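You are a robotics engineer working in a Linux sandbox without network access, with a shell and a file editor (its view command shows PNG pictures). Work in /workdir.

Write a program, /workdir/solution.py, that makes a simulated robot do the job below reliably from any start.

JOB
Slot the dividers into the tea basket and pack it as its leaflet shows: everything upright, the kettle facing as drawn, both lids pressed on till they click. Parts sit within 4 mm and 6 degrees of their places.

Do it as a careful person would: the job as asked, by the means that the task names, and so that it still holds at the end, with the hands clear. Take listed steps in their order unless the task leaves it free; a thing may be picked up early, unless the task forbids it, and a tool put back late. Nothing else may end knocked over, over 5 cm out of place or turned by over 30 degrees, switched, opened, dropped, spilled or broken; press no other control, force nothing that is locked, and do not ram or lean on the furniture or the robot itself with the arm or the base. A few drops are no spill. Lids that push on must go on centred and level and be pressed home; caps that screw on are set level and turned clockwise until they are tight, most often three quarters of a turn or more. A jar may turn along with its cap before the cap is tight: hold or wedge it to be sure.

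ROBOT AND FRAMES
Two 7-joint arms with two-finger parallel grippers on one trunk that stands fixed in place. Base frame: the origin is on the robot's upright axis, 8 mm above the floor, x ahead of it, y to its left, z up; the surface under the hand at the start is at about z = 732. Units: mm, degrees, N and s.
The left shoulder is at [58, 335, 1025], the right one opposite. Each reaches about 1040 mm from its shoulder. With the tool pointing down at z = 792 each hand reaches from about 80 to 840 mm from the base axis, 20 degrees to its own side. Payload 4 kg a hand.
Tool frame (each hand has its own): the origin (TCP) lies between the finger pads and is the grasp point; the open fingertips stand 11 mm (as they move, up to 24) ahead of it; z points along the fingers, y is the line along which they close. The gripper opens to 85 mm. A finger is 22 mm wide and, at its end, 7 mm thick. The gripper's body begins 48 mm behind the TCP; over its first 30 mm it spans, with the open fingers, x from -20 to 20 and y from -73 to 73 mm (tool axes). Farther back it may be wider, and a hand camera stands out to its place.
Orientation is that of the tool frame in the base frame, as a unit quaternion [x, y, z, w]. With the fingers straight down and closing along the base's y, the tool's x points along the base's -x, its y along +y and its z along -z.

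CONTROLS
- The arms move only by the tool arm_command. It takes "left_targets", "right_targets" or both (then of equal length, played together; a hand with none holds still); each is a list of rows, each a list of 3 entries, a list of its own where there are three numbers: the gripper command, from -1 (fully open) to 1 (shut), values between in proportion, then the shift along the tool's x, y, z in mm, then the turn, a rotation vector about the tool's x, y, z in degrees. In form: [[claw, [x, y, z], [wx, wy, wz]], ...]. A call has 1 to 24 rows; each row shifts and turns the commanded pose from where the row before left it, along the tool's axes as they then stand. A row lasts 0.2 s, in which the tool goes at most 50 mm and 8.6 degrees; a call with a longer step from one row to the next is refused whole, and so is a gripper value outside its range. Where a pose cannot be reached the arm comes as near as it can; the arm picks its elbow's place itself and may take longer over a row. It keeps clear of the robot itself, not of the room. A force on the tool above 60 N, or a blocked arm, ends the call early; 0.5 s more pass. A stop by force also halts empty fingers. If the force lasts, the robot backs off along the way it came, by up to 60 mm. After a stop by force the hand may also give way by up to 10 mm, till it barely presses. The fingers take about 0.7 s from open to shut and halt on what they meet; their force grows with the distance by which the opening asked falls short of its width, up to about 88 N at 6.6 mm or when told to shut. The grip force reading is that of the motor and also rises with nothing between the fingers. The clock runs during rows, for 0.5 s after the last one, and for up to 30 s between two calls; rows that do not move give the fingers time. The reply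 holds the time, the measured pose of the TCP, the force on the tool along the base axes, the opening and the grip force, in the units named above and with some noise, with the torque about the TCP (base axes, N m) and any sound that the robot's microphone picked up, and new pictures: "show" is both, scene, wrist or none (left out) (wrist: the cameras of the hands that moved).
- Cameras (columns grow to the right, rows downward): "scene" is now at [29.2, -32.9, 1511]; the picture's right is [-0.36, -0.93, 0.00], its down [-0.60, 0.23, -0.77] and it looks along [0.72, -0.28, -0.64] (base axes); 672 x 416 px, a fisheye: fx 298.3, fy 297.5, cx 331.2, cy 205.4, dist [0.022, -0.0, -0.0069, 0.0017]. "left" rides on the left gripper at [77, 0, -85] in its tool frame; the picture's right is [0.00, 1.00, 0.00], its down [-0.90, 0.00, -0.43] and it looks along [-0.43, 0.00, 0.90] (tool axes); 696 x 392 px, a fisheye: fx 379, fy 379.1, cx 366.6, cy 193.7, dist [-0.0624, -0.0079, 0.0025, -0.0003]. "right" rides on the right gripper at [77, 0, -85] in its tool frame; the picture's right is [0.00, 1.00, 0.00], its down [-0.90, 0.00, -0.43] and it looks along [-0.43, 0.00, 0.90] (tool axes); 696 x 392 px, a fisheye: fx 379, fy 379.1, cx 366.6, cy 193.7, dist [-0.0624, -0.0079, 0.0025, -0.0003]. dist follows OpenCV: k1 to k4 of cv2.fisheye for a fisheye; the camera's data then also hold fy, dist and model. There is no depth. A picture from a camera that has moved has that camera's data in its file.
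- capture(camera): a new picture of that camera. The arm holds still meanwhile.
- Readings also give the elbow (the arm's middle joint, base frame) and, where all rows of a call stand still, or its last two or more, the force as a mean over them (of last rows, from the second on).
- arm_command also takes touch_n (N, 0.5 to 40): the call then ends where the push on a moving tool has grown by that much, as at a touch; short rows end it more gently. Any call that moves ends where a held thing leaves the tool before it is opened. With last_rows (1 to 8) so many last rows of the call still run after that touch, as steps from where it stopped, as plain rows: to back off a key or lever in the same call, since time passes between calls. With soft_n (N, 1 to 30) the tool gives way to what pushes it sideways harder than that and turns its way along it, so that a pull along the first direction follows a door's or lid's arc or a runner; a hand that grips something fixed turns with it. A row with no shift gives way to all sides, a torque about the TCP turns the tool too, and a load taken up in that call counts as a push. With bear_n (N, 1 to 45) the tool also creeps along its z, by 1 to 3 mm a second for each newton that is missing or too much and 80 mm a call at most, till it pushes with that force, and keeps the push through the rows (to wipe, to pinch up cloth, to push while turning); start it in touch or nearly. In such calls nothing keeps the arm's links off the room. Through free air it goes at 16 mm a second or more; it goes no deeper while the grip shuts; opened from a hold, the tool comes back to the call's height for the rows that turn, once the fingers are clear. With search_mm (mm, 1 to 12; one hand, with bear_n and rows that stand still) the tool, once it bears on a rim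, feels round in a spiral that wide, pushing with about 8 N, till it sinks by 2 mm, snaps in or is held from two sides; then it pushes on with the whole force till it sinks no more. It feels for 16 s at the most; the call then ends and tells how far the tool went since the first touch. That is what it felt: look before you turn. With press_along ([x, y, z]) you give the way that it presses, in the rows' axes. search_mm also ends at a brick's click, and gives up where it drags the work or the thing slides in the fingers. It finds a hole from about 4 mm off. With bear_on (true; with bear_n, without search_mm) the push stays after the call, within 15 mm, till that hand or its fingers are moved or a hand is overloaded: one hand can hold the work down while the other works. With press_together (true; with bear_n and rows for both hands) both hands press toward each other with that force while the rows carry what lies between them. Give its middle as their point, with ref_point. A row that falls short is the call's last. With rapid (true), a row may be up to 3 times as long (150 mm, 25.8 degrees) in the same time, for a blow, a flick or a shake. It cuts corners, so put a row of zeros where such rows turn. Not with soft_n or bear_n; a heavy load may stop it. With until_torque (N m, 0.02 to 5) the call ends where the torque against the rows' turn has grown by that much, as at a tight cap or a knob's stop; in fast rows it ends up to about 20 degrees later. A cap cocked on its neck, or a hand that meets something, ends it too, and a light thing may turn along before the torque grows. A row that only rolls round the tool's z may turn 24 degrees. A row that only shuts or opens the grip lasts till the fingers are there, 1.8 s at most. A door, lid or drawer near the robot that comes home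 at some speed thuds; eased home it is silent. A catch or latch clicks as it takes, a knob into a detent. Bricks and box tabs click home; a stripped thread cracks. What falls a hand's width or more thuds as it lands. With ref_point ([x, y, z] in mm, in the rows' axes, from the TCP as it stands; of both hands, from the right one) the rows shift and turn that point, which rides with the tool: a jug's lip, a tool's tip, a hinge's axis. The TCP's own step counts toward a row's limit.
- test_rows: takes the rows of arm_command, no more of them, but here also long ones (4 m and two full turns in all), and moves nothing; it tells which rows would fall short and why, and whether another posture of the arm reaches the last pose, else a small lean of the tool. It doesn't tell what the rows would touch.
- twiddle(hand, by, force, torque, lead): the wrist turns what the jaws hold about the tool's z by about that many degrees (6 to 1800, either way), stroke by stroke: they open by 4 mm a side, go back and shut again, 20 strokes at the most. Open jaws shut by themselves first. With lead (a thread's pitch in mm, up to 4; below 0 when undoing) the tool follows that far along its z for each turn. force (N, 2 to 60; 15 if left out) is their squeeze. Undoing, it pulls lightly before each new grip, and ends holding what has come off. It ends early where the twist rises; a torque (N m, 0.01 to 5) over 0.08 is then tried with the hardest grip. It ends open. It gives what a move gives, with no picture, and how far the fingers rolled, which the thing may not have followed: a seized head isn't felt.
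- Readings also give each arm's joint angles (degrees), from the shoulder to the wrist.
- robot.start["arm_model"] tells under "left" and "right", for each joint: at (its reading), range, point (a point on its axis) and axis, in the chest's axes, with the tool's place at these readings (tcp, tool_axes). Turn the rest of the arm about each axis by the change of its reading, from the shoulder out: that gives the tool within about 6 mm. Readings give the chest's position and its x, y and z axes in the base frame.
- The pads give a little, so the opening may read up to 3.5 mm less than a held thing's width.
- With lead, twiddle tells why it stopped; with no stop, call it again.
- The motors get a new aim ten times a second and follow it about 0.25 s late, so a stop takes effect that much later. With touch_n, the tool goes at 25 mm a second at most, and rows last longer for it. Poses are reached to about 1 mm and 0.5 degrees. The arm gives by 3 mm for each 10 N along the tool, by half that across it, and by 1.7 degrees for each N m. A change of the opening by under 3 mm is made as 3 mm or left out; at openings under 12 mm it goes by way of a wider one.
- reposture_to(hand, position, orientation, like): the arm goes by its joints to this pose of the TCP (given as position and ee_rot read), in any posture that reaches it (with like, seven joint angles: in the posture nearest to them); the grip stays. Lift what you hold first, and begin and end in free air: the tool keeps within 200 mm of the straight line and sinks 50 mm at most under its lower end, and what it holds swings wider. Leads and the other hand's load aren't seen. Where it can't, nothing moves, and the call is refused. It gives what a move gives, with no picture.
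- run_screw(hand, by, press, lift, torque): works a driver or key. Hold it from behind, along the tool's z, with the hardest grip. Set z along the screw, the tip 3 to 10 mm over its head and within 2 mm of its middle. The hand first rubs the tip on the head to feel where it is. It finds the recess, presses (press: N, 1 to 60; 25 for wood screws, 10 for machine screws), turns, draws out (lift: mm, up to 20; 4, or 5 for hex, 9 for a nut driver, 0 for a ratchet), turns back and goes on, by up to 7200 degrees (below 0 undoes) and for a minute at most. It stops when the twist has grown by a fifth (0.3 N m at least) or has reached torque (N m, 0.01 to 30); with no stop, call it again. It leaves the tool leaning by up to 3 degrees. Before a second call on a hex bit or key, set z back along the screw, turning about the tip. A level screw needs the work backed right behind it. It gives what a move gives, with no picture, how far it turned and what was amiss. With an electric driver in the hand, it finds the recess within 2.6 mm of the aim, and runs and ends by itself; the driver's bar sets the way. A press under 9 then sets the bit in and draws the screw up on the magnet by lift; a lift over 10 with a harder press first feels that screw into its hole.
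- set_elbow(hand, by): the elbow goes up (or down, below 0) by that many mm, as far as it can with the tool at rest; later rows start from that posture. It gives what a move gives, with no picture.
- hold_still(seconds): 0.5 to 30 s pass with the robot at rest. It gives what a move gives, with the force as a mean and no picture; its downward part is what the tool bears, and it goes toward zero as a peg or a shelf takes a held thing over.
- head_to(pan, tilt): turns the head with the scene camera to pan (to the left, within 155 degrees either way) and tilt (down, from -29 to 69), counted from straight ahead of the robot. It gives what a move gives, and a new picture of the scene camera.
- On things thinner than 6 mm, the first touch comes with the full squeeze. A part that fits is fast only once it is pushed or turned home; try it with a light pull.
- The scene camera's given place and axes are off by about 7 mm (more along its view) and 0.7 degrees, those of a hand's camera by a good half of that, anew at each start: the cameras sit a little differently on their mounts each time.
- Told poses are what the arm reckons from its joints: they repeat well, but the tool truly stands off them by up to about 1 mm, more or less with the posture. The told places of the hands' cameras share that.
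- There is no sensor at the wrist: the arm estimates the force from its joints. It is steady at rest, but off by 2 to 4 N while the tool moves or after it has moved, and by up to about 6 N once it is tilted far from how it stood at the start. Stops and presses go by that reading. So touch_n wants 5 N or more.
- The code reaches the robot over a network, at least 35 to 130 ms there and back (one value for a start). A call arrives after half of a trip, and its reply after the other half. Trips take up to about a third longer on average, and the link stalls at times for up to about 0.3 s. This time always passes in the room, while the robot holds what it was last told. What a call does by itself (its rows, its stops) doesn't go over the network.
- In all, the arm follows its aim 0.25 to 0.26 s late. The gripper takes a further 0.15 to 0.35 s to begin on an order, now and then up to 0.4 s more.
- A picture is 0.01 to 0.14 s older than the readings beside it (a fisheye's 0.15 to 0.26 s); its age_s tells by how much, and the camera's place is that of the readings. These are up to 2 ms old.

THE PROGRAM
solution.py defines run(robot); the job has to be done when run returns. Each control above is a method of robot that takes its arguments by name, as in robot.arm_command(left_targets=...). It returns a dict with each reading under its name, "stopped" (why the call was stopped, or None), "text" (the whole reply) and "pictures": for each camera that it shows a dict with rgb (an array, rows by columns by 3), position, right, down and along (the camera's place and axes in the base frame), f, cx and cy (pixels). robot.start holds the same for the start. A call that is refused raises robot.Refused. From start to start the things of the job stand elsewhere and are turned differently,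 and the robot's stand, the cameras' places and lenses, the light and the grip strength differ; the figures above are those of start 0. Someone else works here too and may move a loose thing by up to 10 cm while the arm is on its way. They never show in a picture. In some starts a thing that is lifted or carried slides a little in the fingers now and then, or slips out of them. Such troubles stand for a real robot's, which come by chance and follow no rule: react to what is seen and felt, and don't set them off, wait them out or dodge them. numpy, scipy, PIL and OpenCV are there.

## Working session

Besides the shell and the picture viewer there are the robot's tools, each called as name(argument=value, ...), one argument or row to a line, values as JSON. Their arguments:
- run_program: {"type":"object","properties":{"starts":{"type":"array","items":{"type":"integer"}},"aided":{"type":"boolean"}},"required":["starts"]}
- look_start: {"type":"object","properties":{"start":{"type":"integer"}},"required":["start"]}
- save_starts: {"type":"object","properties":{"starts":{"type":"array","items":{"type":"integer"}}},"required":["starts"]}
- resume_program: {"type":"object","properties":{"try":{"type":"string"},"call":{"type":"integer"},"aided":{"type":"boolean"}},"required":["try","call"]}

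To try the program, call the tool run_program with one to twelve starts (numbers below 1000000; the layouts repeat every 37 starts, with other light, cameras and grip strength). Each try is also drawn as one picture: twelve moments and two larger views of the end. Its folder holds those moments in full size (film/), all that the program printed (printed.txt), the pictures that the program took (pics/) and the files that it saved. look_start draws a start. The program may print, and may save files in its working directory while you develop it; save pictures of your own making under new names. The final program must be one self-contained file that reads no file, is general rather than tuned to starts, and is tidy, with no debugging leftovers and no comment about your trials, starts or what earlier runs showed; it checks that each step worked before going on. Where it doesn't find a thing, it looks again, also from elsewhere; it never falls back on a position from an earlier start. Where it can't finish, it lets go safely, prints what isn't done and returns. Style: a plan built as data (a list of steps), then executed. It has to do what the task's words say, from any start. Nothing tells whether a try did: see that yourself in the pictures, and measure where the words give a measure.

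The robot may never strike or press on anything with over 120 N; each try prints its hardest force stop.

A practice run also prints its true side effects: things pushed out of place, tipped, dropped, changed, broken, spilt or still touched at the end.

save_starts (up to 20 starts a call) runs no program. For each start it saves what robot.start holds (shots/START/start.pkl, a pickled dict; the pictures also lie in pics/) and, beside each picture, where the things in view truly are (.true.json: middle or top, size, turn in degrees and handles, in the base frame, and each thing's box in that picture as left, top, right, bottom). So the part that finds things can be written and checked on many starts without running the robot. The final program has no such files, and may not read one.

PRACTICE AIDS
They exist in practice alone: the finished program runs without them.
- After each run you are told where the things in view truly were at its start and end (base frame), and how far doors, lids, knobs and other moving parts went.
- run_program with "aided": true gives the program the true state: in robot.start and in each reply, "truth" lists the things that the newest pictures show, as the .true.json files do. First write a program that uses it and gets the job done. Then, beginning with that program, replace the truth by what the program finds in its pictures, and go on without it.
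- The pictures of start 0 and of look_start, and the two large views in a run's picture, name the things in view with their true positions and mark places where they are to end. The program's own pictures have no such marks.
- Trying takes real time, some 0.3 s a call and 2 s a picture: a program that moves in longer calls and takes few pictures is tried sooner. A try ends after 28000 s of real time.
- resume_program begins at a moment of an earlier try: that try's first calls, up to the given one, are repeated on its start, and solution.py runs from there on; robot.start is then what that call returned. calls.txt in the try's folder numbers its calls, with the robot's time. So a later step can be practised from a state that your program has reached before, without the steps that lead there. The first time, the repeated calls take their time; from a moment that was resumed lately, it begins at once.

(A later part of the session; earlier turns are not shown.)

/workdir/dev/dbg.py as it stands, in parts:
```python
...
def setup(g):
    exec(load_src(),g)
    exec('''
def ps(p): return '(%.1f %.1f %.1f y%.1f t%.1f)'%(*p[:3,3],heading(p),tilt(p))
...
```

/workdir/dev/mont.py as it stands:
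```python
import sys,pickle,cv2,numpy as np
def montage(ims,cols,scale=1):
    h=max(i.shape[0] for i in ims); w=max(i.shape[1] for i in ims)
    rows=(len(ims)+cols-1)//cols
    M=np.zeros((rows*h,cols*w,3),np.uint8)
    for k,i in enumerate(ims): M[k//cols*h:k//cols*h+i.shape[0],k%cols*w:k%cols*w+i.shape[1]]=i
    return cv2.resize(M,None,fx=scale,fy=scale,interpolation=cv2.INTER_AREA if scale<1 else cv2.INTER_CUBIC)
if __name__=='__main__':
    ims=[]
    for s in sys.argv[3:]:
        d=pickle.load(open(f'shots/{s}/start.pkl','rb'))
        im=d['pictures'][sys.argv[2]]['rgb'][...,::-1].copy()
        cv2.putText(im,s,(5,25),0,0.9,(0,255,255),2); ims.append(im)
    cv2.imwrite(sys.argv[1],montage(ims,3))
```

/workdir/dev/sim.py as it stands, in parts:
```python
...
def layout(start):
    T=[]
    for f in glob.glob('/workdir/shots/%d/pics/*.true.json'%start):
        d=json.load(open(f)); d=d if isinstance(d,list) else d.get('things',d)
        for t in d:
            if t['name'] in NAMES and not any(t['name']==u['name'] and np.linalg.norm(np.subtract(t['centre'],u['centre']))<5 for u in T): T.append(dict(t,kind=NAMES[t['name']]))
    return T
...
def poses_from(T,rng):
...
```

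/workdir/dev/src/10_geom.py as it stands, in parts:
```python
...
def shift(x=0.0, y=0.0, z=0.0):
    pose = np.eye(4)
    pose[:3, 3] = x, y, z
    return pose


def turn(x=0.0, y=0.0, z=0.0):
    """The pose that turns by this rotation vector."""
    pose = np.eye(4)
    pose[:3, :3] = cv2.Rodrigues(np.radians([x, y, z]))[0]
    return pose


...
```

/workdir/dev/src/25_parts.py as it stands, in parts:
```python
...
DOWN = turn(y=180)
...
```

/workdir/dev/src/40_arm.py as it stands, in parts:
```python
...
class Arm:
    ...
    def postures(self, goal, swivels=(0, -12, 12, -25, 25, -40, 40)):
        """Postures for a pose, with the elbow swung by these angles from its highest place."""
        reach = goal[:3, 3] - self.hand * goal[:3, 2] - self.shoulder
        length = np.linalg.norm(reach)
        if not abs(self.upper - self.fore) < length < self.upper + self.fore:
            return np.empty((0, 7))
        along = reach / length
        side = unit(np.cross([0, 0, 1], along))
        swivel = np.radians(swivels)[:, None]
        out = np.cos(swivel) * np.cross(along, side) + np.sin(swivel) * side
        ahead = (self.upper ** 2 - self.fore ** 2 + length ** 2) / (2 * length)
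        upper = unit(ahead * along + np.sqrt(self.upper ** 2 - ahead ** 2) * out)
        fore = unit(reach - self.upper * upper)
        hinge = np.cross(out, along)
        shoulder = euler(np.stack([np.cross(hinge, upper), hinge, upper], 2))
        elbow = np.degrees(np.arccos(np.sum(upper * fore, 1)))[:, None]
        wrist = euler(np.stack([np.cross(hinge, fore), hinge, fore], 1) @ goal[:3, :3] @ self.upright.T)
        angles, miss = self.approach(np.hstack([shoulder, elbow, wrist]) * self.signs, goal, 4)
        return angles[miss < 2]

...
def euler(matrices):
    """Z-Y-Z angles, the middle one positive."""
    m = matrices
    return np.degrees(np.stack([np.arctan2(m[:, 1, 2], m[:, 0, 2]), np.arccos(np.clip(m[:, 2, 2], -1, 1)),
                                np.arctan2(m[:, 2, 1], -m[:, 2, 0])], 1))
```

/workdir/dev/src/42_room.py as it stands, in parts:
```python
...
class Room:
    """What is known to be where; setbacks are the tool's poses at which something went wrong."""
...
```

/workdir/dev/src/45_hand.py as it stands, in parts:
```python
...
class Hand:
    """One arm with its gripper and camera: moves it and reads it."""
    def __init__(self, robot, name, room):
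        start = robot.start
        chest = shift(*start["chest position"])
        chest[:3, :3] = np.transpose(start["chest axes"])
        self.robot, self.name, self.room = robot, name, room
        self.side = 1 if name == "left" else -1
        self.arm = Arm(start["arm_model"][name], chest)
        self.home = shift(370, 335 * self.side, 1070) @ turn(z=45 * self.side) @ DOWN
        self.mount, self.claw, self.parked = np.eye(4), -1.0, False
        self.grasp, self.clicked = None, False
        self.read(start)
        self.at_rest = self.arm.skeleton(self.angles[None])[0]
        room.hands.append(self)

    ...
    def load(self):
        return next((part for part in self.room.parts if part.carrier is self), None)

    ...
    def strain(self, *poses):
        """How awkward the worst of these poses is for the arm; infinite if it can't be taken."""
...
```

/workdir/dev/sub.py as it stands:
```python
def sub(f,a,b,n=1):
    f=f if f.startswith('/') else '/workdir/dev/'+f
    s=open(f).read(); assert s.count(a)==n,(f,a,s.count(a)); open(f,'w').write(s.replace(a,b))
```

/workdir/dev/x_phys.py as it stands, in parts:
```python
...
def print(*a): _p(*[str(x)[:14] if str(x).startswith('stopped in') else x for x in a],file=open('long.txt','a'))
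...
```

```bash
cd /workdir/dev; cat src/20_shape* src/30_vision*
```

```text
# ---------------------------------------------------------------- shapes

Skin = namedtuple("Skin", "rings tint solid", defaults=[(0, 0, 0), True])
Body = namedtuple("Body", "shape pose")


def circle(radius, z, count=48):
    angle = np.linspace(0, 2 * np.pi, count, endpoint=False)
    return np.stack([radius * np.cos(angle), radius * np.sin(angle), np.full(count, z)], 1)


def rounded(half_x, half_y, radius, z, count=6):
    """A rectangle with round corners."""
    corners = []
    for quarter, (sx, sy) in enumerate([(1, 1), (-1, 1), (-1, -1), (1, -1)]):
        angle = (quarter + np.linspace(0, 1, count)) * np.pi / 2
        corners.append(np.stack([sx * (half_x - radius) + radius * np.cos(angle),
                                 sy * (half_y - radius) + radius * np.sin(angle), np.full(count, z)], 1))
    return np.vstack(corners)


def lathe(profile, count=48):
    return np.array([circle(radius, z, count) for radius, z in profile])


def lip(radius, z, bead):
    """A round rim."""
    return lathe([(radius + bead * np.sin(a), z - bead * np.cos(a)) for a in np.radians(np.arange(0, 361, 45))])


def squarish(profile):
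    return np.array([rounded(half, half, radius, z) for half, radius, z in profile])


def box(xs, ys, zs):
    (x0, x1), (y0, y1) = sorted(xs), sorted(ys)
    return np.array([[[x0, y0, z], [x1, y0, z], [x1, y1, z], [x0, y1, z]] for z in sorted(zs)], float)


def plate(polygon, thickness):
    """A slab in the x-z plane from an anticlockwise outline."""
    return np.array([[[x, y, z] for x, z in polygon] for y in (thickness / 2, -thickness / 2)], float)


def tube(path, radius, normal, count=16):
    """A round bar along a path that lies in the plane with this normal."""
    path = np.array(path, float)
    ways = unit(np.diff(path, axis=0))
    ways = unit(np.vstack([ways[:1], ways]) + np.vstack([ways, ways[-1:]]))
    x, y, _ = circle(radius, 0, count).T
    return np.array([p + np.outer(x, normal) + np.outer(y, np.cross(way, normal)) for p, way in zip(path, ways)])


def surface(points):
    """Points spread over the convex hull of these."""
    spread = []
    for corners in points[ConvexHull(points).simplices]:
        count = int(np.linalg.norm(corners - np.roll(corners, 1, 0), axis=1).max() / 7) + 1
        a, b = np.triu_indices(count + 1)
        spread.append(np.column_stack([a, b - a, count - b]) @ corners / count)
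    points = np.vstack([points, *spread])
    return points[np.unique(np.floor(points / 7), axis=0, return_index=True)[1]]


def planes_around(points):
    """Rows (normal, offset) of a convex solid that encloses the points."""
    normals = ConvexHull(points).equations[:, :3]
    normals = normals[np.unique(np.round(normals * 3.6) + 0.0, axis=0, return_index=True)[1]]
    normals = np.vstack([normals, np.eye(3), -np.eye(3)])
    return np.column_stack([normals, -(points @ normals.T).max(0)])


def convex_edges(skin, spacing):
    """Samples on a skin's convex edges: point, way, two face normals, length."""
    rings = skin.rings
    onward = np.roll(rings, -1, 1)
    faces = unit(np.cross(onward[1:] - rings[:-1], rings[1:] - onward[:-1]))
    ends = faces[[0, -1]]
    if skin.solid:
        ends[:] = (unit(np.cross(rings[[0, -1]], onward[[0, -1]]).sum(1)) * [[-1], [1]])[:, None]
    capped = np.concatenate([ends[:1], faces, ends[1:]])
    pairs = [(rings, rings[:-1]), (onward, rings[1:]),
             (capped[1:], np.roll(faces, 1, 1)), (capped[:-1], faces)]
    start, end, left, right = (np.vstack([a.reshape(-1, 3), b.reshape(-1, 3)]) for a, b in pairs)
    keep = np.sum(np.cross(left, right) * (end - start), 1) > 1e-6
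    start, end, left, right = start[keep], end[keep], left[keep], right[keep]
    length = np.linalg.norm(end - start, axis=1)
    count = np.ceil(length / spacing).astype(int)
    edge = np.repeat(np.arange(len(count)), count)
    share = (np.concatenate([np.arange(n) for n in count]) + 0.5) / count[edge]
    return np.column_stack([start[edge] + share[:, None] * (end - start)[edge], unit(end - start)[edge],
                            left[edge], right[edge], (length / count)[edge]])


class Shape:
    """Edges that show in pictures, and convex hulls that hide things and must not be hit.

    A skin is drawn over rings of points. A solid one is closed at both ends and has a hull;
    its tint is the way in RGB in which its colour differs from what is usually behind it.
    aside is the shape that shows instead when it is seen from the side.
    """

    def __init__(self, skins, solids=(), clear=False, spacing=3.0, aside=None):
        edges = [convex_edges(skin, spacing) for skin in skins]
        self.owners = np.repeat(np.arange(len(skins)), [len(e) for e in edges])
        self.points, self.ways, self.left, self.right, self.lengths = np.split(np.vstack(edges), [3, 6, 9, 12], 1)
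        self.sharp = np.sum(self.left * self.right, 1) < 0.7
        self.tints = unit(np.array([skin.tint for skin in skins], np.float32))[self.owners]
        self.clear, self.aside = clear, aside
        self.solids = dict([(i, skin.rings.reshape(-1, 3)) for i, skin in enumerate(skins) if skin.solid]
                           + [(i, rings.reshape(-1, 3)) for i, rings in enumerate(solids, len(skins))])
        self.hulls = {owner: planes_around(points) for owner, points in self.solids.items()}
        self.corners = np.vstack(list(self.solids.values()))
        self.middle = (self.corners.min(0) + self.corners.max(0)) / 2
        self.radius = np.linalg.norm(self.corners - self.middle, axis=1).max()

    def clouds(self):
        return {owner: surface(points) for owner, points in self.solids.items()}

    def cloud(self):
        return np.vstack(list(self.clouds.values()))

    def seen_from(self, eye):
        return self.aside if self.aside and unit(eye - self.middle)[2] < 0.55 else self

    def showing(self, eye):
        """The edge samples that show from a point in the shape's frame, and which are on an outline."""
        sight = eye - self.points
        left, right = np.sum(sight * self.left, 1) > 0, np.sum(sight * self.right, 1) > 0
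        index = np.flatnonzero((left != right) | self.sharp & left)
        if not self.clear:
            index = index[~self.hides(self.points[index], eye, -0.7, self.owners[index])]
        return index, (left != right)[index]

    def hides(self, points, eye, grow, owners=-1):
        hidden = np.zeros(len(points), bool)
        for owner, planes in self.hulls.items():
            at_point = points @ planes[:, :3].T + planes[:, 3] - grow
            at_eye = planes[:, :3] @ eye + planes[:, 3] - grow
            crossing = at_point / (at_point - at_eye + 1e-12)
            enter = np.where(at_point > 0, crossing, 0).max(1)
            leave = np.where(at_eye > 0, crossing, 1).min(1)
            hidden |= (enter < leave) & ~((at_point > 0) & (at_eye > 0)).any(1) & (owners != owner)
        return hidden

    def distance(self, points):
        """A lower bound of each point's distance from the hulls; below zero inside."""
        return np.min([(points @ planes[:, :3].T + planes[:, 3]).max(-1) for planes in self.hulls.values()], 0)


def middle(body):
    return apply(body.pose, body.shape.middle)


def heights(body):
    """The body's lowest and highest z."""
    z = apply(body.pose, body.shape.corners)[:, 2]
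    return z.min(), z.max()


# ---------------------------------------------------------------- pictures

Edges = namedtuple("Edges", "points pixels slopes normals gains weights tints")


class View:
    """A fisheye picture with its camera.

    mount is that camera's error, as far as it is known; screens are bodies that stood before it.
    """

    def __init__(self, picture, mount, screens=()):
        self.told = shift(*picture["position"])
        axes = np.column_stack([picture["right"], picture["down"], picture["along"]])
        self.told[:3, :3] = Rotation.from_matrix(axes).as_matrix()
        self.mount, self.screens = mount, list(screens)
        self.focal = np.array([picture["f"], picture["fy"]])
        self.centre = np.array([picture["cx"], picture["cy"]])
        self.lens = np.r_[picture["dist"][::-1], 1]
        self.rgb = cv2.GaussianBlur(picture["rgb"].astype(np.float32), (0, 0), 0.8)
        self.slopes = [cv2.Scharr(self.rgb, cv2.CV_32F, dx, 1 - dx) / 32 for dx in (1, 0)]
        self.grain = max(np.median(np.linalg.norm(self.slopes[0], axis=2)), 0.5)
        self.responses, self.known = {}, None

    @property
    def pose(self):
        return self.told @ self.mount

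    def project(self, points):
        pose = self.pose
        local = (points - pose[:3, 3]) @ pose[:3, :3]
        radius = np.hypot(local[..., 0], local[..., 1]) + 1e-9
        angle = np.minimum(np.arctan2(radius, local[..., 2]), 1.5)
        scale = angle * np.polyval(self.lens, angle ** 2) / radius
        return self.centre + self.focal * local[..., :2] * scale[..., None]

    def covers(self, pixels, border=3):
        size = np.array(self.rgb.shape[1::-1])
        inside = ((pixels > border) & (pixels < size - 1 - border)).all(-1)
        return inside & (np.linalg.norm((pixels - self.centre) / self.focal, axis=-1) < 0.93)

    def sees(self, points, others):
        """Which points lie in the picture with none of the others in front of them."""
        seen = self.covers(self.project(points))
        eye = self.pose[:3, 3]
        sights = unit(points - eye)
        for other in others:
            to_middle = middle(other) - eye
            off_line = to_middle @ to_middle - (sights @ to_middle) ** 2
            near = np.flatnonzero(seen & (off_line < (other.shape.radius + 3) ** 2))
            if len(near):
                back = inv(other.pose)
                seen[near] = ~other.shape.hides(apply(back, points[near]), apply(back, eye), 1.5)
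        return seen

    def edges_of(self, body, others=(), most=1000):
        """The body's visible edge samples, with normals that point out of it."""
        pose = body.pose
        eye = apply(inv(pose), self.pose[:3, 3])
        shape = body.shape.seen_from(eye)
        index, outline = shape.showing(eye)
        stride = len(index) // most + 1
        index, outline = index[::stride], outline[::stride]
        points = apply(pose, shape.points[index])
        seen = self.sees(points, others)
        index, outline, points = index[seen], outline[seen], points[seen]
        pixels, *moved = self.project(points + 0.1 * np.eye(4, 3, -1)[:, None])
        slopes = (np.stack(moved, 2) - pixels[..., None]) / 0.1
        way = (slopes @ (shape.ways[index] @ pose[:3, :3].T)[..., None])[..., 0]
        normals = unit(way[:, ::-1] * [1, -1])
        gains = (normals[:, None] @ slopes)[:, 0]
        outward = np.sign(np.sum(gains * ((shape.left[index] + shape.right[index]) @ pose[:3, :3].T), 1))[:, None]
        weights = stride * shape.lengths[index, 0] * np.linalg.norm(way, axis=1) / np.where(outline, 6, 12)
        return Edges(points, pixels, slopes, normals * outward, gains * outward, weights,
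                     shape.tints[index] * outline[:, None])

    def contrast(self, dx, dy, nx, ny, tints):
        """The colour's slope along a normal, and how much that looks like the edge of a thing with this tint."""
        change = nx * dx + ny * dy
        across = np.sqrt(dot(change, change)) + 1e-6
        aligned = (across ** 2 / (dot(dx, dx) + dot(dy, dy) + 1e-6)) ** 4
        tinted = np.clip(1 - 5 * dot(change, tints) / across, 0.3, 1)
        return across, np.clip((across - 1.5 * self.grain) / (across + 2.5 * self.grain), 0, 1) * aligned * tinted

    def peaks(self, edges, reach, count=5):
        """Offsets and strengths of the picture's edges across each sample."""
        steps = np.arange(-np.ceil(reach) - 1, np.ceil(reach) + 1.1, 0.75)
        line = edges.pixels[:, None] + steps[:, None] * edges.normals[:, None]
        across, strength = self.contrast(*(sample(slope, line) for slope in self.slopes),
                                         *edges.normals.T.astype(np.float32)[..., None, None], edges.tints[:, None])
        before, here, after = across[:, :-2], across[:, 1:-1], across[:, 2:]
        strength = strength[:, 1:-1] * ((here > before) & (here >= after) & self.covers(line[:, 1:-1], 2))
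        offset = steps[1:-1] + 0.375 * np.clip((after - before) / (2 * here - before - after + 1e-6), -1, 1)
        best = np.argsort(-strength + 1e-3 * np.abs(offset), 1)[:, :count]
        return np.take_along_axis(offset, best, 1), np.take_along_axis(strength, best, 1)

    def response(self, tint):
        """For 16 normals, half-size maps of clean edges nearby that suit the tint."""
        if tint not in self.responses:
            dx, dy = (slope[::2, ::2].copy() for slope in self.slopes)
            maps = [self.contrast(dx, dy, float(np.cos(a)), float(np.sin(a)), np.float32(tint))[1]
                    for a in np.arange(16) * np.pi / 8]
            maps = np.array([cv2.GaussianBlur(cv2.dilate(m, None), (0, 0), 0.7) for m in maps])
            crossing = np.maximum(np.roll(maps, 4, 0), np.roll(maps, -4, 0))
            self.responses[tint] = (100 * (maps - 0.4 * crossing)).astype(np.int8)
        return self.responses[tint]

    def blot_out(self, bodies):
        """Mark the half-size pixels that these bodies and the screens account for."""
        grid = 2 * np.indices(self.rgb[::2, ::2, 0].shape)[::-1].transpose(1, 2, 0)
        known = np.uint8(~self.covers(grid))
        for body in [*self.screens, *bodies]:
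            for cloud in body.shape.clouds.values():
                outline = cv2.convexHull(np.int32(self.project(apply(body.pose, cloud)) / 2 + 0.5))
                cv2.fillConvexPoly(known, outline, 1)
        self.known = cv2.dilate(known, None, iterations=2) > 0


def dot(a, b):
    return np.einsum("...i,...i", a, b)


def sample(image, pixels):
    return cv2.remap(image, pixels.astype(np.float32), None, cv2.INTER_LINEAR)


# ---------------------------------------------------------------- fitting

Clues = namedtuple("Clues", "jacobian offsets strengths weights scales")


def scan(body, views, reach):
    """Shift a body level by up to reach to where edges not yet accounted for match it best: score and pose."""
    steps = np.arange(-reach, reach + 1, 4, dtype=np.float32)
    shifts = np.stack(np.meshgrid(steps, steps)).reshape(2, -1)
    total, weight = np.zeros(shifts.shape[1]), 20
    for view in views:
        if not view.covers(view.project(middle(body)), -30):
            continue
        edges = view.edges_of(body, most=70)
        pixels = edges.pixels[..., None].astype(np.float32) + edges.slopes[..., :2].astype(np.float32) @ shifts
        rows, columns = view.known.shape
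        x, y = (np.clip((pixels[:, i] / 2 + 0.5).astype(np.int32), 0, n - 1) for i, n in enumerate((columns, rows)))
        at = y * columns + x
        way = np.int32(np.round(np.arctan2(*edges.normals.T[::-1]) * 8 / np.pi)) % 16
        found = np.empty(at.shape, np.int8)
        for tint in set(map(tuple, edges.tints)):
            these = (edges.tints == tint).all(1)
            found[these] = view.response(tint).take(at[these] + way[these, None] * rows * columns)
        total += edges.weights @ np.where(view.known.take(at), 0.15, found / 100)
        weight += edges.weights.sum()
    return total.max() / weight, shift(*shifts[:, total.argmax()]) @ body.pose


def gather(body, view, reach, others):
    """Edges near a body's outline, and how the outline moves with the body and with the camera."""
    edges = view.edges_of(body, others)
    points, gains = edges.points, edges.gains
    if len(points) < 3:
        return None
    scales = np.linalg.norm(gains, axis=1)
    offsets, strengths = view.peaks(edges, max(reach * np.median(scales), 3))
    axes, eye = view.pose[:3, :3], view.pose[:3, 3]
    jacobian = np.hstack([gains, np.radians(np.cross(points - middle(body), gains)),
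                          -gains @ axes, -np.radians(np.cross(points - eye, gains)) @ axes])
    return Clues(jacobian, offsets, strengths, edges.weights, scales)


def joined(clues):
    clues = [c for c in clues if c is not None]
    return Clues(*(np.concatenate(column) for column in zip(*clues))) if clues else None


def agreement(clues, changes, blur):
    """For each change of the unknowns: how well each sample meets an edge, and how far off that is."""
    width = np.hypot(blur * clues.scales, 0.8).astype(np.float32)
    misses = clues.offsets.astype(np.float32) - (changes @ clues.jacobian.T).astype(np.float32)[..., None]
    merits = clues.strengths.astype(np.float32) * np.exp(-0.5 * (misses / width[:, None]) ** 2)
    best = merits.argmax(2)[..., None]
    return np.take_along_axis(merits, best, 2)[..., 0], np.take_along_axis(misses, best, 2)[..., 0], width


def solve(clues, spread, reach, tries, known):
    """The change of the unknowns that lays the outlines on edges.

    spread is each unknown's likely size, and known the change that it has had already.
    """
    changes = np.random.default_rng(0).normal(size=(tries, len(spread))) * spread * 0.7
    changes[0] = 0
    for blur in np.geomspace(reach / 3, min(reach / 3, 0.15), 5):
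        for _ in range(2):
            merits, misses, width = agreement(clues, changes, blur)
            pull = (merits * clues.weights / width ** 2)[:, None] * clues.jacobian.T
            gram = pull @ clues.jacobian + np.diag(spread ** -2.0)
            push = pull @ misses[..., None] - ((changes + known) / spread ** 2)[..., None]
            changes = changes + np.linalg.solve(gram, push)[..., 0]
        merit = agreement(clues, changes, blur)[0] @ clues.weights - 0.5 * np.sum(((changes + known) / spread) ** 2, 1)
        changes = changes[np.argsort(-merit)[:max(len(changes) // 2, 1)]]
    return changes[0]


def match(body, views, others=()):
    """The share of the body's visible outline that lies on edges."""
    clues = joined(gather(body, view, 1.5, [*view.screens, *others]) for view in views)
    if clues is None:
        return 0.0
    return agreement(clues, np.zeros((1, 12)), 0.3)[0][0] @ clues.weights / (clues.weights.sum() + 3)


def exposure(body, views, others):
    """How much of the body's outline the pictures would show."""
    return sum(view.edges_of(body, [*view.screens, *others]).weights.sum() for view in views)


def colours(points, views, others):
    """What the three nearest views show at these points."""
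    views = sorted(views, key=lambda view: np.linalg.norm(view.pose[:3, 3] - points[0]))
    seen = [(view, points[view.sees(points, [*view.screens, *others])]) for view in views]
    found = [sample(view.rgb, view.project(at)[None])[0] for view, at in seen if len(at) > len(points) / 4]
    return np.vstack([np.empty((0, 3)), *found[:3]]) + 4


def hue(body, lowest, views, others):
    """Logarithms of the red and the blue over the green of a body, from a height on it upward."""
    points = body.shape.cloud[body.shape.cloud[:, 2] >= lowest]
    rgb = colours(apply(body.pose, 0.8 * points + 0.2 * points.mean(0)), views, others)
    return np.median(np.log(rgb[:, ::2] / rgb[:, 1:2]), 0) if len(rgb) else np.full(2, np.inf)


def fit(body, views, spread, others=(), axes=np.eye(4), reaches=(8, 3, 1.5)):
    """Fit a body to pictures; returns its match and pose.

    spread holds the likely shifts and turns along and about the axes.
    """
    free = np.flatnonzero(spread)
    basis = np.kron(np.eye(2), axes[:3, :3])[:, free]
    spread, known, tries = np.array(spread, float)[free], np.zeros(len(free)), 24
    for reach in reaches:
        clues = joined(gather(body, view, reach, [*view.screens, *others]) for view in views)
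        if clues is None:
            break
        clues = clues._replace(jacobian=clues.jacobian[:, :6] @ basis)
        change = solve(clues, spread, reach, tries if reach > 2 else 1, known)
        known, tries = known + change, max(tries // 4, 1)
        body = Body(body.shape, nudged(body.pose, basis @ change, middle(body)))
    return match(body, views, others), body.pose


def calibrate(mount, body, views, others):
    """Correct a hand camera's mount, which the views share, by a body that they show and by the pads.

    Returns the body's pose.
    """
    spread, known = np.array([12, 12, 8, 1e-3, 1e-3, 2, 4, 4, 4, 0.5, 0.5, 0.5]), np.zeros(12)
    only_camera = np.repeat([0, 1], 6)
    for reach, tries, shown in ((12, 48, ()), (4, 6, ()), (14, 32, views), (6, 8, views), (3, 1, views), (1.5, 1, views)):
        own = joined(gather(Body(pads(view.gap), view.screens[0].pose), view, reach, ()) for view in views)
        clues = joined([own._replace(jacobian=own.jacobian * only_camera),
                        *(gather(body, view, reach, [*view.screens, *others]) for view in shown)])
        change = solve(clues, spread, reach, tries, known)
        known += change
        body = Body(body.shape, nudged(body.pose, change[:6], middle(body)))
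        mount[:] = mount @ shift(*change[6:9]) @ turn(*change[9:])
    return body.pose
```

```bash
cd /workdir/dev; cat sim.py x_run.py lk.py sub.py
```

```text
"""offline kinematic run of the Packer on truth layouts: sim.py [-m seed] starts..."""
from dbg import *
setup(globals())
import traceback
def layout(start):
    T=[]
    for f in glob.glob('/workdir/shots/%d/pics/*.true.json'%start):
        d=json.load(open(f)); d=d if isinstance(d,list) else d.get('things',d)
        for t in d:
            if t['name'] in NAMES and not any(t['name']==u['name'] and np.linalg.norm(np.subtract(t['centre'],u['centre']))<5 for u in T): T.append(dict(t,kind=NAMES[t['name']]))
    return T
class Sim:
    class Refused(Exception): pass
    def __init__(s,start):
        s.start=pickle.load(open('/workdir/shots/%d/start.pkl'%start,'rb')); s.st={k:v for k,v in s.start.items() if k not in('pictures','arm_model')}; s.calls=s.rows=s.repost=0; s.room=999
    def bind(s,hands):
        s.H={h.name:h for h in hands}; s.cmd={h.name:h.pose for h in hands}
    def put(s,n,ang):
        h=s.H[n]; p=h.arm.forward(ang[None])[0][0]; s.st[n+'_joint angles']=ang; s.st[n+'_position']=p[:3,3]; s.st[n+'_ee_rot']=Rotation.from_matrix(p[:3,:3]).as_quat()
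    def arm_command(s,touch_n=None,**k):
        s.calls+=1
        for key,rows in k.items():
            n=key[:-8]; h=s.H[n]; ang=np.array(s.st[n+'_joint angles'])
            for c,d,w in rows:
                if np.linalg.norm(d)>50 or np.linalg.norm(w)>8.6: raise s.Refused('long row %.0f %.1f'%(np.linalg.norm(d),np.linalg.norm(w)))
            for c,d,w in rows:
                s.rows+=1; s.cmd[n]=s.cmd[n]@shift(*d)@turn(*w); s.st[n+'_finger_gap']=42.5*(1-c)
                if np.any(d) or np.any(w) or s.calls<4: ang=np.clip(h.arm.approach(ang[None],s.cmd[n],3)[0][0],*h.arm.limits.T)
            s.put(n,ang)
        return s.st
    def reposture_to(s,hand,position,orientation,like):
        s.repost+=1; s.put(hand,np.array(like)); return s.st
def poses_from(T,rng):
    b=[t for t in T if t['kind']=='board'][0]; board=shift(*b['centre'])@shift(z=5)@turn(z=b['yaw']); z0=board[2,3]; L=[]; wall=595
    for t in T:
        k=KINDS[t['kind']]; c=np.array(t['centre'],float); u,v,_=apply(inv(board),c)
        if k is BOARD: continue
        if k is LEAFLET: p=shift(*c[:2],z0-10)@turn(z=t['yaw'])@shift(y=-96)
        elif k is STAND: p=shift(*c[:2],z0)@turn(z=t['yaw']+90)
        elif t['tilt']<3: p=laid(k.shape,turn(z=t['yaw']),np.r_[c[:2],t['foot_top_z'][0] if k is not BASKET else z0])
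        else:
            out=b['yaw']+(0 if u-430>abs(v)-160 else 90*np.sign(v))
            if t['tilt']>50:
                a=min((t['yaw']+90*i for i in range(4)),key=lambda a:abs((a-out+180)%360-180)) if t['tilt']>70 else out
                p=turn(z=a)@turn(y=t['tilt'])@turn(z=90*(k is TISSUES))
            else: p=turn(z=out)@turn(y=t['tilt'])@turn(z=t['yaw']-out)
            p=laid(k.shape,p,np.r_[c[:2],z0-10])
            wall=max(wall,apply(inv(board)@p,k.shape.corners)[:,0].max()+25)
        L.append((k,p))
    if not any(k is LEAFLET for k,p in L): L.append((LEAFLET,board@shift(165,235,-10)))
    return board,wall,L
def simulate(start,seed=None,verbose=False):
    rng=np.random.default_rng(seed); board,wall,L=poses_from(layout(start),rng); R=Sim(start); P=Packer(R); R.bind(P.hands); room=P.room; S=P.surveyor; ev=[]
    def overview():
        p=dict(L); b=room.add(BASKET,p[BASKET]); room.add(BASKET_FLOOR,b.pose,b); bd=room.add(BOARD,board); room.add(TABLE,board,bd); room.add(LEAFLET,p[LEAFLET],bd); room.one(WALL).set(board@shift(wall),bd)
    def calibrate(hand):
        v=[hand.look_at(middle(room.one(BASKET)),280,y*hand.side) for y in (180,90,10)]
        if not all(v): ev.append('CAL%d'%sum(map(bool,v)))
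        return []
    def take_stock(views):
        if room.of(CUP): return
        if len(views)<8: ev.append('VIEWS%d'%len(views))
        for k,p in L:
            if k not in(BASKET,LEAFLET): room.add(k,p)
        for p in room.of(*PACKED):
            if tilt(p.pose)>1:
                n=len(S.look_round(middle(p),230))
                if n<3: ev.append('round%d'%n)
        if seed is not None:
            for p in rng.choice(np.array([p for p in room.of(*PACKED,BASKET,BASKET) if p.kind not in DIVIDERS and tilt(p.pose)<1]),3,replace=False):
                for _ in range(50):
                    a=rng.uniform(0,6.3); d=rng.uniform(40,100); q=shift(d*np.cos(a),d*np.sin(a))@p.pose; pts=apply(q,p.shape.cloud); uv=apply(inv(board),pts)
                    if room.gaps(pts,[p,*room.of(*SUPPORTS)]).min()>8 and (np.abs(uv[:,:2]).max(0)<(445,175)).all(): p.set(q); break
    S.overview=overview; S.calibrate=calibrate; S.take_stock=take_stock; S.find_furniture=lambda *a:None; S.review=lambda v:None
    pick,rec,adv=P.pick,P.recover,P.advance
    def pick2(m):
        if verbose: print(m.part.kind.name,m.hand.name,'%.1f'%m.cost,ps(m.part.pose@m.grasp.pose),ps(m.goal@m.grasp.pose))
        if m.cost>9 or tilt(m.part.pose)>35: ev.append('%s:%s%.0f%s'%(m.part.kind.name[:8],m.hand.name[0],m.cost,'L'*int(tilt(m.goal)>35)+'U'*int(tilt(m.goal)<35<tilt(m.part.pose))))
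        pick(m)
    def adv2(st):
        try: adv(st)
        except Trouble as e:
            ev.append('!!%s: %s'%(st.kind.name,e))
            if verbose: raise RuntimeError from e
            if sum(x[:2]=='!!' for x in ev)>1: raise KeyboardInterrupt
            raise
    P.pick=pick2; P.advance=adv2; t0=time.time(); globals()['PK']=P
    try: P.work(PLAN); P.let_go()
    except Trouble as e: ev.append('FAIL %s'%e)
    except KeyboardInterrupt: ev.append('FAIL')
    print(start,'t%.0f rows%d rep%d'%(time.time()-t0,R.rows,R.repost),*ev,[k.name for k in room.missing()] or '',flush=True)
Hand.look=lambda s:True; Hand.grips=property(lambda s:True); Hand.press=lambda s:setattr(s,'clicked',True)
refit=lambda *a,**k:True; fit=lambda b,*a,**k:(1,b.pose); match=lambda b,*a,**k:1-difference(b.pose,PK.room.one(BASKET).pose)[1]/360
if __name__=='__main__':
    a=sys.argv[1:]; seed=None; vb='-v' in a; a=[x for x in a if x!='-v']
    if a[0]=='-m': seed=int(a[1]); a=a[2:]
    for s in a: simulate(int(s),seed and seed*100+int(s),vb)


import pickle as _pk, time as _tm, traceback as _tb
_LOG=[]; _EV=[]; _CALLS=[0]; _T0=_tm.time(); _TRUTH=[None]; _PICS=[0]; _P=[None]; _SHORT=[]
def _ps(p): return '(%.1f %.1f %.1f y%.1f t%.1f)'%(*p[:3,3],heading(p),tilt(p))
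def _log(*a): print('c%d'%_CALLS[0],*a,file=open('long.txt','a'))
class _Spy:
    def __init__(s,r): s.r=r
    def __getattr__(s,n):
        a=getattr(s.r,n)
        if n not in('capture','head_to','arm_command','hold_still','reposture_to'): return a
        def f(**k):
            r=a(**k); _CALLS[0]+=1
            if n in('capture','head_to'): _TRUTH[0]=r.get('truth'); s.pic=r['pictures']
            if r.get('stopped') and 'as much as was asked' not in r['stopped'] or r.get('heard'): _log('   !',r.get('stopped'),r.get('heard'))
            return r
        return f
def _snap(room): return [(p.kind.name,p.pose,p.carrier in room.hands) for p in room.parts]
_look=Hand.look
def _look2(self):
    l0=self.load.local if self.load else None
    v=_look(self); v.index=len(_LOG); p=self.robot.pic[self.name]
    _LOG.append(dict(hand=self.name,picture=dict(p,rgb=None),png=cv2.imencode('.jpg',p['rgb'][...,::-1],[1,98,cv2.IMWRITE_JPEG_SAMPLING_FACTOR,0x111111])[1],tool=self.pose,gap=self.gap,mount=self.mount.copy(),truth=_TRUTH[0],call=_CALLS[0],angles=self.angles,parts=_snap(self.room)))
    if l0 is not None:
        l=self.load.local; sc=v.screens; v.screens=sc[:1]; m=match(self.load,[v]); v.screens=sc
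        _log('   look',v.index,'load m%.2f'%m,'gap %.1f grip %.0f'%(self.gap,self.grip),*(('SLID',np.round(l[:3,3]-l0[:3,3],1),np.round(rotation_vector(l@inv(l0)),1)) if np.abs(l-l0).max()>1e-6 else ()))
    return v
Hand.look=_look2
_refit=refit
def refit(part,views,room):
    p0=part.pose; ok=_refit(part,views,room)
    _log('   refit',part.kind.name,[v.index for v in views][:4],ok,'m%.2f'%match(part,views,room.screening(part)),'d%.1f/%.1f'%difference(p0,part.pose),_ps(part.local) if part.carrier else '')
    return ok
def _wrap(c,n,pre=None,post=None):
    g=getattr(c,n)
    def f(self,*a,**k):
        if pre: pre(self,*a,**k)
        try: r=g(self,*a,**k)
        except Trouble as e:
            if not hasattr(e,'seen'): e.seen=1; _log('TROUBLE',n,e); _SHORT.append('c%d %s'%(_CALLS[0],str(e)[:60]))
            raise
        if post: post(self,r,*a,**k)
        return r
    setattr(c,n,f)
_wrap(Packer,'advance',lambda s,st:_log('STEP',st.kind.name,'t%d'%(_tm.time()-_T0)))
_wrap(Packer,'pick',lambda s,m:_log(' pick',m.hand.name,'cost %.1f'%m.cost,_ps(m.part.pose),'tool',_ps(m.part.pose@m.grasp.pose),'->',_ps(m.goal@m.grasp.pose)),lambda s,r,m:_log('   gap %.1f grip %.0f'%(m.hand.gap,m.hand.grip)))
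_wrap(Packer,'lower',None,lambda s,r,h,c,p,sh:_log('   down',c.kind.name,np.round((h.load.pose-c.pose@p)[:3,3],1),'F',np.round(h.force)))
_wrap(Hand,'press',None,lambda s,r:_log('   pressed',s.clicked,np.round(s.force)))
_wrap(Hand,'slide',None,lambda s,r,g,touch=None:r and _log('   slide stop',np.round((s.pose-g)[:3,3],1),np.round(s.force)))
_wrap(Packer,'recover',lambda s:_log('RECOVER'))
_wrap(Surveyor,'get_bearings',None,lambda s,r:_log('BEARINGS',[k.name for k in s.room.missing()],'t%d'%(_tm.time()-_T0)))
_wrap(Surveyor,'search_everywhere',lambda s:(_log('EVERYWHERE',[k.name for k in s.room.missing()]),_SHORT.append('c%d everywhere'%_CALLS[0])))
_wrap(Surveyor,'examine',None,lambda s,r,f:_log('  examine',f.kind.name,'%.2f'%f.score,_ps(f.pose),r,len(_LOG)-1))
_wrap(Room,'add',None,lambda s,r,k,p,c=None:_log('  add',k.name,_ps(p)))
_wrap(Packer,'__init__',lambda s,r:_P.__setitem__(0,s))
_seek=seek
def seek(kind,poses,views,room,**k):
    F=_seek(kind,poses,views,room,**k)
    if F: _log('   seek',kind.name,len(poses),*['%.2f'%f.score for f in F])
    return F
_run=run
def run(robot):
    try: _run(_Spy(robot))
    except Exception: _log(_tb.format_exc()); print(_tb.format_exc()[-400:])
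    finally:
        _pk.dump(dict(log=_LOG,parts=_snap(_P[0].room),mounts={h.name:h.mount for h in _P[0].hands},truth=robot.start.get('truth')),open('log.pkl','wb'))
        print('calls',_CALLS[0],'t%d'%(_tm.time()-_T0),'; '.join(_SHORT[:6]),len(_SHORT))
"""lk.py run kind idx... : overlay of the believed pose of the nearest part of that kind"""
from dbg import *
setup(globals())
def load(r):
    D=pickle.load(open('/workdir/runs/'+r+'/log.pkl','rb')); return D
def view(D,i):
    e=D['log'][i]; return mkview(e,D['mounts'][e['hand']].copy())
def truth(D,i,kind): return [t for t in D['log'][i]['truth'] or [] if NAMES.get(t['name'])==kind]
def believed(D,i,kind):
    e=D['log'][i]; c=[(n,p,h) for n,p,h in e['parts'] if n==kind]
    return min(c,key=lambda x:np.linalg.norm(x[1][:3,3]-e['tool'][:3,3]))[1]
class FakeRobot:
    Refused=RuntimeError
    def __init__(s,start): s.start=pickle.load(open('/workdir/shots/%d/start.pkl'%(55 if start%37==18 else start%37),'rb'))
def rebuild(D,i,start,parts=None):
    e=D['log'][i]; room=Room(); H={n:Hand(FakeRobot(start),n,room) for n in('left','right')}; room.parts=[]
    for h in H.values():
        h.pose=e['tool'] if h.name==e['hand'] else h.home; P=h.arm.postures(h.pose)
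        h.angles=e['angles'] if 'angles' in e and h.name==e['hand'] else P[np.argmax(np.minimum(h.margin(P) if room.parts else h.arm.slack(P),5))]
        h.at_rest=h.arm.skeleton(h.arm.postures(h.home)[:1])[0]
    h=H[e['hand']]; h.gap=e['gap']
    for n,p,held in parts or e['parts']: room.add(KINDS[n],p,h if held else None)
    return room,h
def explain(h,goal,n=14):
    room=h.room; cloud=h.cloud(); gaps=lambda poses: room.gaps(swept(poses,cloud),[h.load])
    wanted=np.minimum(np.minimum(gaps([h.pose]),gaps([goal])),20)-2
    print(h.name,ps(h.pose),h.angles.round(),'margin',h.margin(h.angles[None]),'->',ps(goal),h.arm.postures(goal)[:1].round(),h.margin(h.arm.postures(goal)))
    hang=max(-(cloud@p[2,:3]).min() for p in(h.pose,goal))
    for stops,spins in list(h.routes(goal,room.skyline(h.pose[:3,3],goal[:3,3])+hang+20))[:n]:
        coarse,fine=(np.vstack([between(a,b,step,7.5,spin) for a,b,spin in zip(stops,stops[1:],spins)]) for step in(42,20))
        g=gaps(fine); tr,re=h.trace(h.angles[None],coarse)
        print(' ',len(stops),round(stops[1][2,3]),spins,['%s %.0f<%.0f'%(p.kind.name,x,w) for p,x,w in zip(room.parts,g,wanted) if x<w],bool(h.legs(coarse)),re,len(coarse),tr[-1].round() if tr else '',tr and (h.arm.slack(tr[-1]).round(),room.arm_room(h,tr[-1]).round()))
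if __name__=='__main__':
    D=load(sys.argv[1]); kind=sys.argv[2]; ims=[]
    for i in map(int,sys.argv[3:]):
        v=view(D,i); p=believed(D,i,kind); b=Body(KINDS[kind].shape,p); c=middle(b)
        t=min(truth(D,i,kind),key=lambda t:np.linalg.norm(t['centre']-c),default=None)
        print(i,ps(p),c.round(1),t and (t['centre'],t['yaw'],t['tilt']))
        ims.append(label(overlay(v,[b],others=v.screens,size=440),str(i)))
    cv2.imwrite('/workdir/v/a.png',montage(ims,3,1))
def sub(f,a,b,n=1):
    f=f if f.startswith('/') else '/workdir/dev/'+f
    s=open(f).read(); assert s.count(a)==n,(f,a,s.count(a)); open(f,'w').write(s.replace(a,b))
```

```bash
cd /workdir/dev; cat dbg.py; export OMP_NUM_THREADS=1; python - <<'E'
from dbg import *
setup(globals())
s=pickle.load(open('/workdir/shots/15/start.pkl','rb'))
for n in('left','right'):
    print(s['arm_model'][n]['range'])
class R: start=s
room=Room(); H=[Hand(R,n,room) for n in('left','right')]
for h in H:
    print(h.arm.signs,h.arm.shoulder,h.arm.upper,h.arm.fore,h.arm.hand)
    for x in (370,310,250,190):
        p=shift(x,335*h.side,1070)@turn(z=45*h.side)@DOWN
        print(x,h.arm.postures(p)[:3].round())
E
```

```text
import pickle,time,glob,sys,os,json
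def load_src(*pre):
    return ''.join(open(f).read() for f in sorted(glob.glob('/workdir/dev/src/*.py')) if not pre or os.path.basename(f)[:2] in pre)
sys.path.insert(0,'/workdir/dev')
from mont import montage
import numpy as np,cv2
np.set_printoptions(linewidth=200,suppress=True,precision=2)
def overlay(view,bodies,scale=2,others=(),crop=True,size=None,rot=True,gain=1.0):
    im=view.raw[...,::-1].copy() if hasattr(view,'raw') else view.rgb[...,::-1].astype(np.uint8)
    P=[view.edges_of(b,[o for o in others if o is not b])[1] for b in bodies]
    A=np.vstack(P)
    if crop and len(A):
        c=(A.min(0)+A.max(0))/2; r=(A.max(0)-A.min(0)).max()/2+12
        size=size or 400; scale=size/(2*r); o=c-r; W=H=size
    else: o=np.zeros(2); W,H=int(im.shape[1]*scale),int(im.shape[0]*scale)
    M=np.array([[scale,0,-o[0]*scale],[0,scale,-o[1]*scale]])
    out=cv2.convertScaleAbs(cv2.warpAffine(im,M,(W,H),flags=cv2.INTER_CUBIC),alpha=gain)
    for k,p in enumerate(P):
        for u in (p-o)*scale: cv2.circle(out,(int(u[0]*8),int(u[1]*8)),7,[(0,0,255),(0,255,0),(0,255,255),(255,0,255)][k%4],-1,cv2.LINE_AA,3)
    return out[::-1,::-1].copy() if rot else out
def setup(g):
    exec(load_src(),g)
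    exec('''
def ps(p): return '(%.1f %.1f %.1f y%.1f t%.1f)'%(*p[:3,3],heading(p),tilt(p))
KINDS={k.name:k for k in list(globals().values()) if isinstance(k,Kind)}
def mkview(e,mount=None):
    if e['picture']['rgb'] is None: e['picture']['rgb']=cv2.imdecode(e['png'],1)[...,::-1].copy()
    v=View(e['picture'],e['mount'] if mount is None else mount,[Body(fingers(round(e['gap'])),e['tool'])]); v.gap=e['gap']; v.raw=e['picture']['rgb']; v.tool=e['tool']; v.hand=e['hand']; return v
def mkviews(D):
    last={e['hand']:e['mount'] for e in D['log']}; last.update(D.get('mounts',{}))
    return [mkview(e,last[e['hand']].copy()) for e in D['log']]
''',g)
def label(im,t): cv2.putText(im,t,(4,16),0,0.5,(0,255,255),1,cv2.LINE_AA); return im
NAMES={'plain white divider':'white divider','notched blue divider':'blue divider','short yellow divider':'yellow divider','small travel kettle':'kettle','small tea glass':'glass','small fluted cup':'cup','square sugar tub':'sugar tub','blue tissue pack':'tissue pack','black kettle lid':'kettle lid','pink tub lid':'pink lid','purple tea basket':'basket','wooden packing board':'board','divider stand':'divider stand','tea basket leaflet':'leaflet'}
def first_truth(D,n=14):
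    T=[]
    for e in D['log'][:n]:
        for t in e.get('truth') or []:
            if t['name'] in NAMES and not any(t['name']==u['name'] and np.linalg.norm(np.subtract(t['centre'],u['centre']))<5 for u in T): T.append(dict(t,kind=NAMES[t['name']]))
    return T
[[-175.0, 175.0], [-126.0, 126.0], [-175.0, 175.0], [2.0, 145.0], [-175.0, 175.0], [-117.0, 117.0], [-175.0, 175.0]]
[[-175.0, 175.0], [-126.0, 126.0], [-175.0, 175.0], [2.0, 145.0], [-175.0, 175.0], [-117.0, 117.0], [-175.0, 175.0]]
[-1.  1.  1.  1.  1.  1.  1.] [  60.1   335.29 1024.9 ] 420.79056615222134 314.3013480372474 309.5003601736962
370 [[ -1.   0.   1. 102.  -0.  78. 136.]
 [ 95.   7. 107. 103.  -7.  79. 148.]
 [-73.   9. -81. 100.   9.  78. 126.]]
310 [[-182.    8.  184.  109.    1.   79.  141.]
 [ 130.   12.  146.  110.   -7.   80.  152.]
 [-133.   10. -136.  108.    7.   79.  130.]]
250 [[-181.   17.  185.  116.    2.   81.  141.]
 [ 151.   18.  167.  116.   -4.   82.  152.]
 [-153.   18. -156.  115.    7.   81.  130.]]
190 [[-180.   26.  186.  120.    3.   85.  141.]
 [ 161.   27.  177.  120.   -1.   86.  152.]
 [-160.   26. -165.  120.    7.   86.  129.]]
[ 1.  1. -1.  1. -1.  1. -1.] [  59.85 -335.45 1024.9 ] 420.8095940754033 314.416375834978 309.5000469595486
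370 [[ -1.   0.   1. 102.  -0.  78. 136.]
 [-73.   9. -80. 100.   9.  78. 126.]
 [ 95.   7. 107. 103.  -7.  79. 148.]]
310 [[-182.    8. -176.  109.    1.   79.  141.]
 [-133.   10. -136.  108.    7.   79.  130.]
 [ 130.   12.  146.  110.   -7.   80.  152.]]
250 [[-181.   17.  185.  116.    2.   81.  141.]
 [-153.   18. -156.  115.    7.   81.  129.]
 [ 151.   18.  167.  116.   -4.   82.  152.]]
190 [[-180.   26. -174.  120.    3.   85.  140.]
 [-160.   26. -164.  120.    7.   86.  129.]
 [ 161.   27.  177.  120.   -1.   86.  152.]]
```

```bash
cd /workdir/dev; export OMP_NUM_THREADS=1; python - <<'E'
from sub import sub
sub('src/40_arm.py','''        shoulder = euler(np.stack([np.cross(hinge, upper), hinge, upper], 2))
''','''        shoulder = euler(np.stack([np.cross(hinge, upper), hinge, upper], 2))
        backward = np.abs(shoulder[:, 2]) > 100
        shoulder[backward] = (shoulder[backward] * [1, -1, 1] + [0, 180, 0]) % 360 - 180
''')
sub('src/45_hand.py','turn(z=45 * self.side)','turn(z=70 * self.side)')
from dbg import *
setup(globals())
import sim
s=pickle.load(open('/workdir/shots/15/start.pkl','rb'))
class R: start=s
room=Room(); H=[Hand(R,n,room) for n in('left','right')]
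for h in H:
    for x in (370,310,250,190):
        print(x,[ (round(h.strain(p),2),h.arm.postures(p)[0].round()) for y in (335,395,455) for p in [shift(x,y*h.side,1070)@turn(z=70*h.side)@DOWN]])
for st in [*range(18),55,*range(19,37)]:
    board,wall,L=sim.poses_from(sim.layout(st),None); d={k.name:p for k,p in L}
    print(st,'board',ps(board),'basket',ps(d['basket']),'stand',d['divider stand'][:2,3].round(), 'kettle',d['kettle'][:2,3].round())
E
```

```text
370 [(np.float64(0.34), array([ -1.,   0.,   1., 102.,  -0.,  78., 111.])), (np.float64(0.34), array([-12.,   1.,   1., 101.,  -0.,  78., 122.])), (np.float64(0.42), array([-22.,   4.,   1.,  98.,  -0.,  78., 132.]))]
310 [(np.float64(0.38), array([ -0.,  -8.,   1., 109.,   0.,  79., 111.])), (np.float64(0.37), array([-14.,  -7.,   1., 108.,   0.,  78., 125.])), (np.float64(0.5), array([-26.,  -4.,   1., 106.,   0.,  78., 137.]))]
250 [(np.float64(0.47), array([ -0., -17.,   1., 116.,   0.,  81., 111.])), (np.float64(0.45), array([-18., -15.,   1., 115.,   0.,  81., 129.])), (np.float64(0.68), array([-33., -11.,   1., 112.,   0.,  79., 143.]))]
190 [(np.float64(0.58), array([  0., -26.,   1., 120.,   1.,  86., 111.])), (np.float64(0.55), array([-25., -23.,   1., 119.,   1.,  84., 136.])), (np.float64(1.31), array([-43., -18.,   1., 116.,   0.,  82., 154.]))]
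370 [(np.float64(0.43), array([ -1.,   0.,   1., 102.,  -0.,  78., 111.])), (np.float64(0.77), array([-11.,   1.,   1., 101.,  -0.,  78., 122.])), (inf, array([-22.,   4.,   1.,  98.,  -0.,  78., 132.]))]
310 [(np.float64(0.42), array([ -0.,  -8.,   1., 109.,   0.,  79., 111.])), (np.float64(0.77), array([-14.,  -7.,   1., 108.,   0.,  78., 125.])), (inf, array([-26.,  -4.,   1., 106.,   0.,  78., 137.]))]
250 [(np.float64(0.47), array([ -0., -17.,   1., 116.,   0.,  81., 111.])), (np.float64(0.77), array([-18., -15.,   1., 115.,   0.,  81., 129.])), (inf, array([-33., -11.,   1., 112.,   0.,  79., 143.]))]
190 [(np.float64(0.58), array([  0., -26.,   1., 120.,   1.,  86., 111.])), (np.float64(0.77), array([-25., -23.,   1., 119.,   1.,  84., 136.])), (inf, array([-43., -18.,   1., 116.,   0.,  82., 154.]))]
0 board (598.0 -14.0 741.0 y-80.0 t0.0) basket (635.0 -23.0 741.0 y-80.0 t0.0) stand [534. 342.] kettle [629. 224.]
1 board (510.0 32.0 750.0 y-77.0 t0.0) basket (547.0 26.0 750.0 y-77.0 t0.0) stand [426. 384.] kettle [528. 271.]Traceback (most recent call last):
  File "<stdin>", line 19, in <module>
KeyError: 'divider stand'
```

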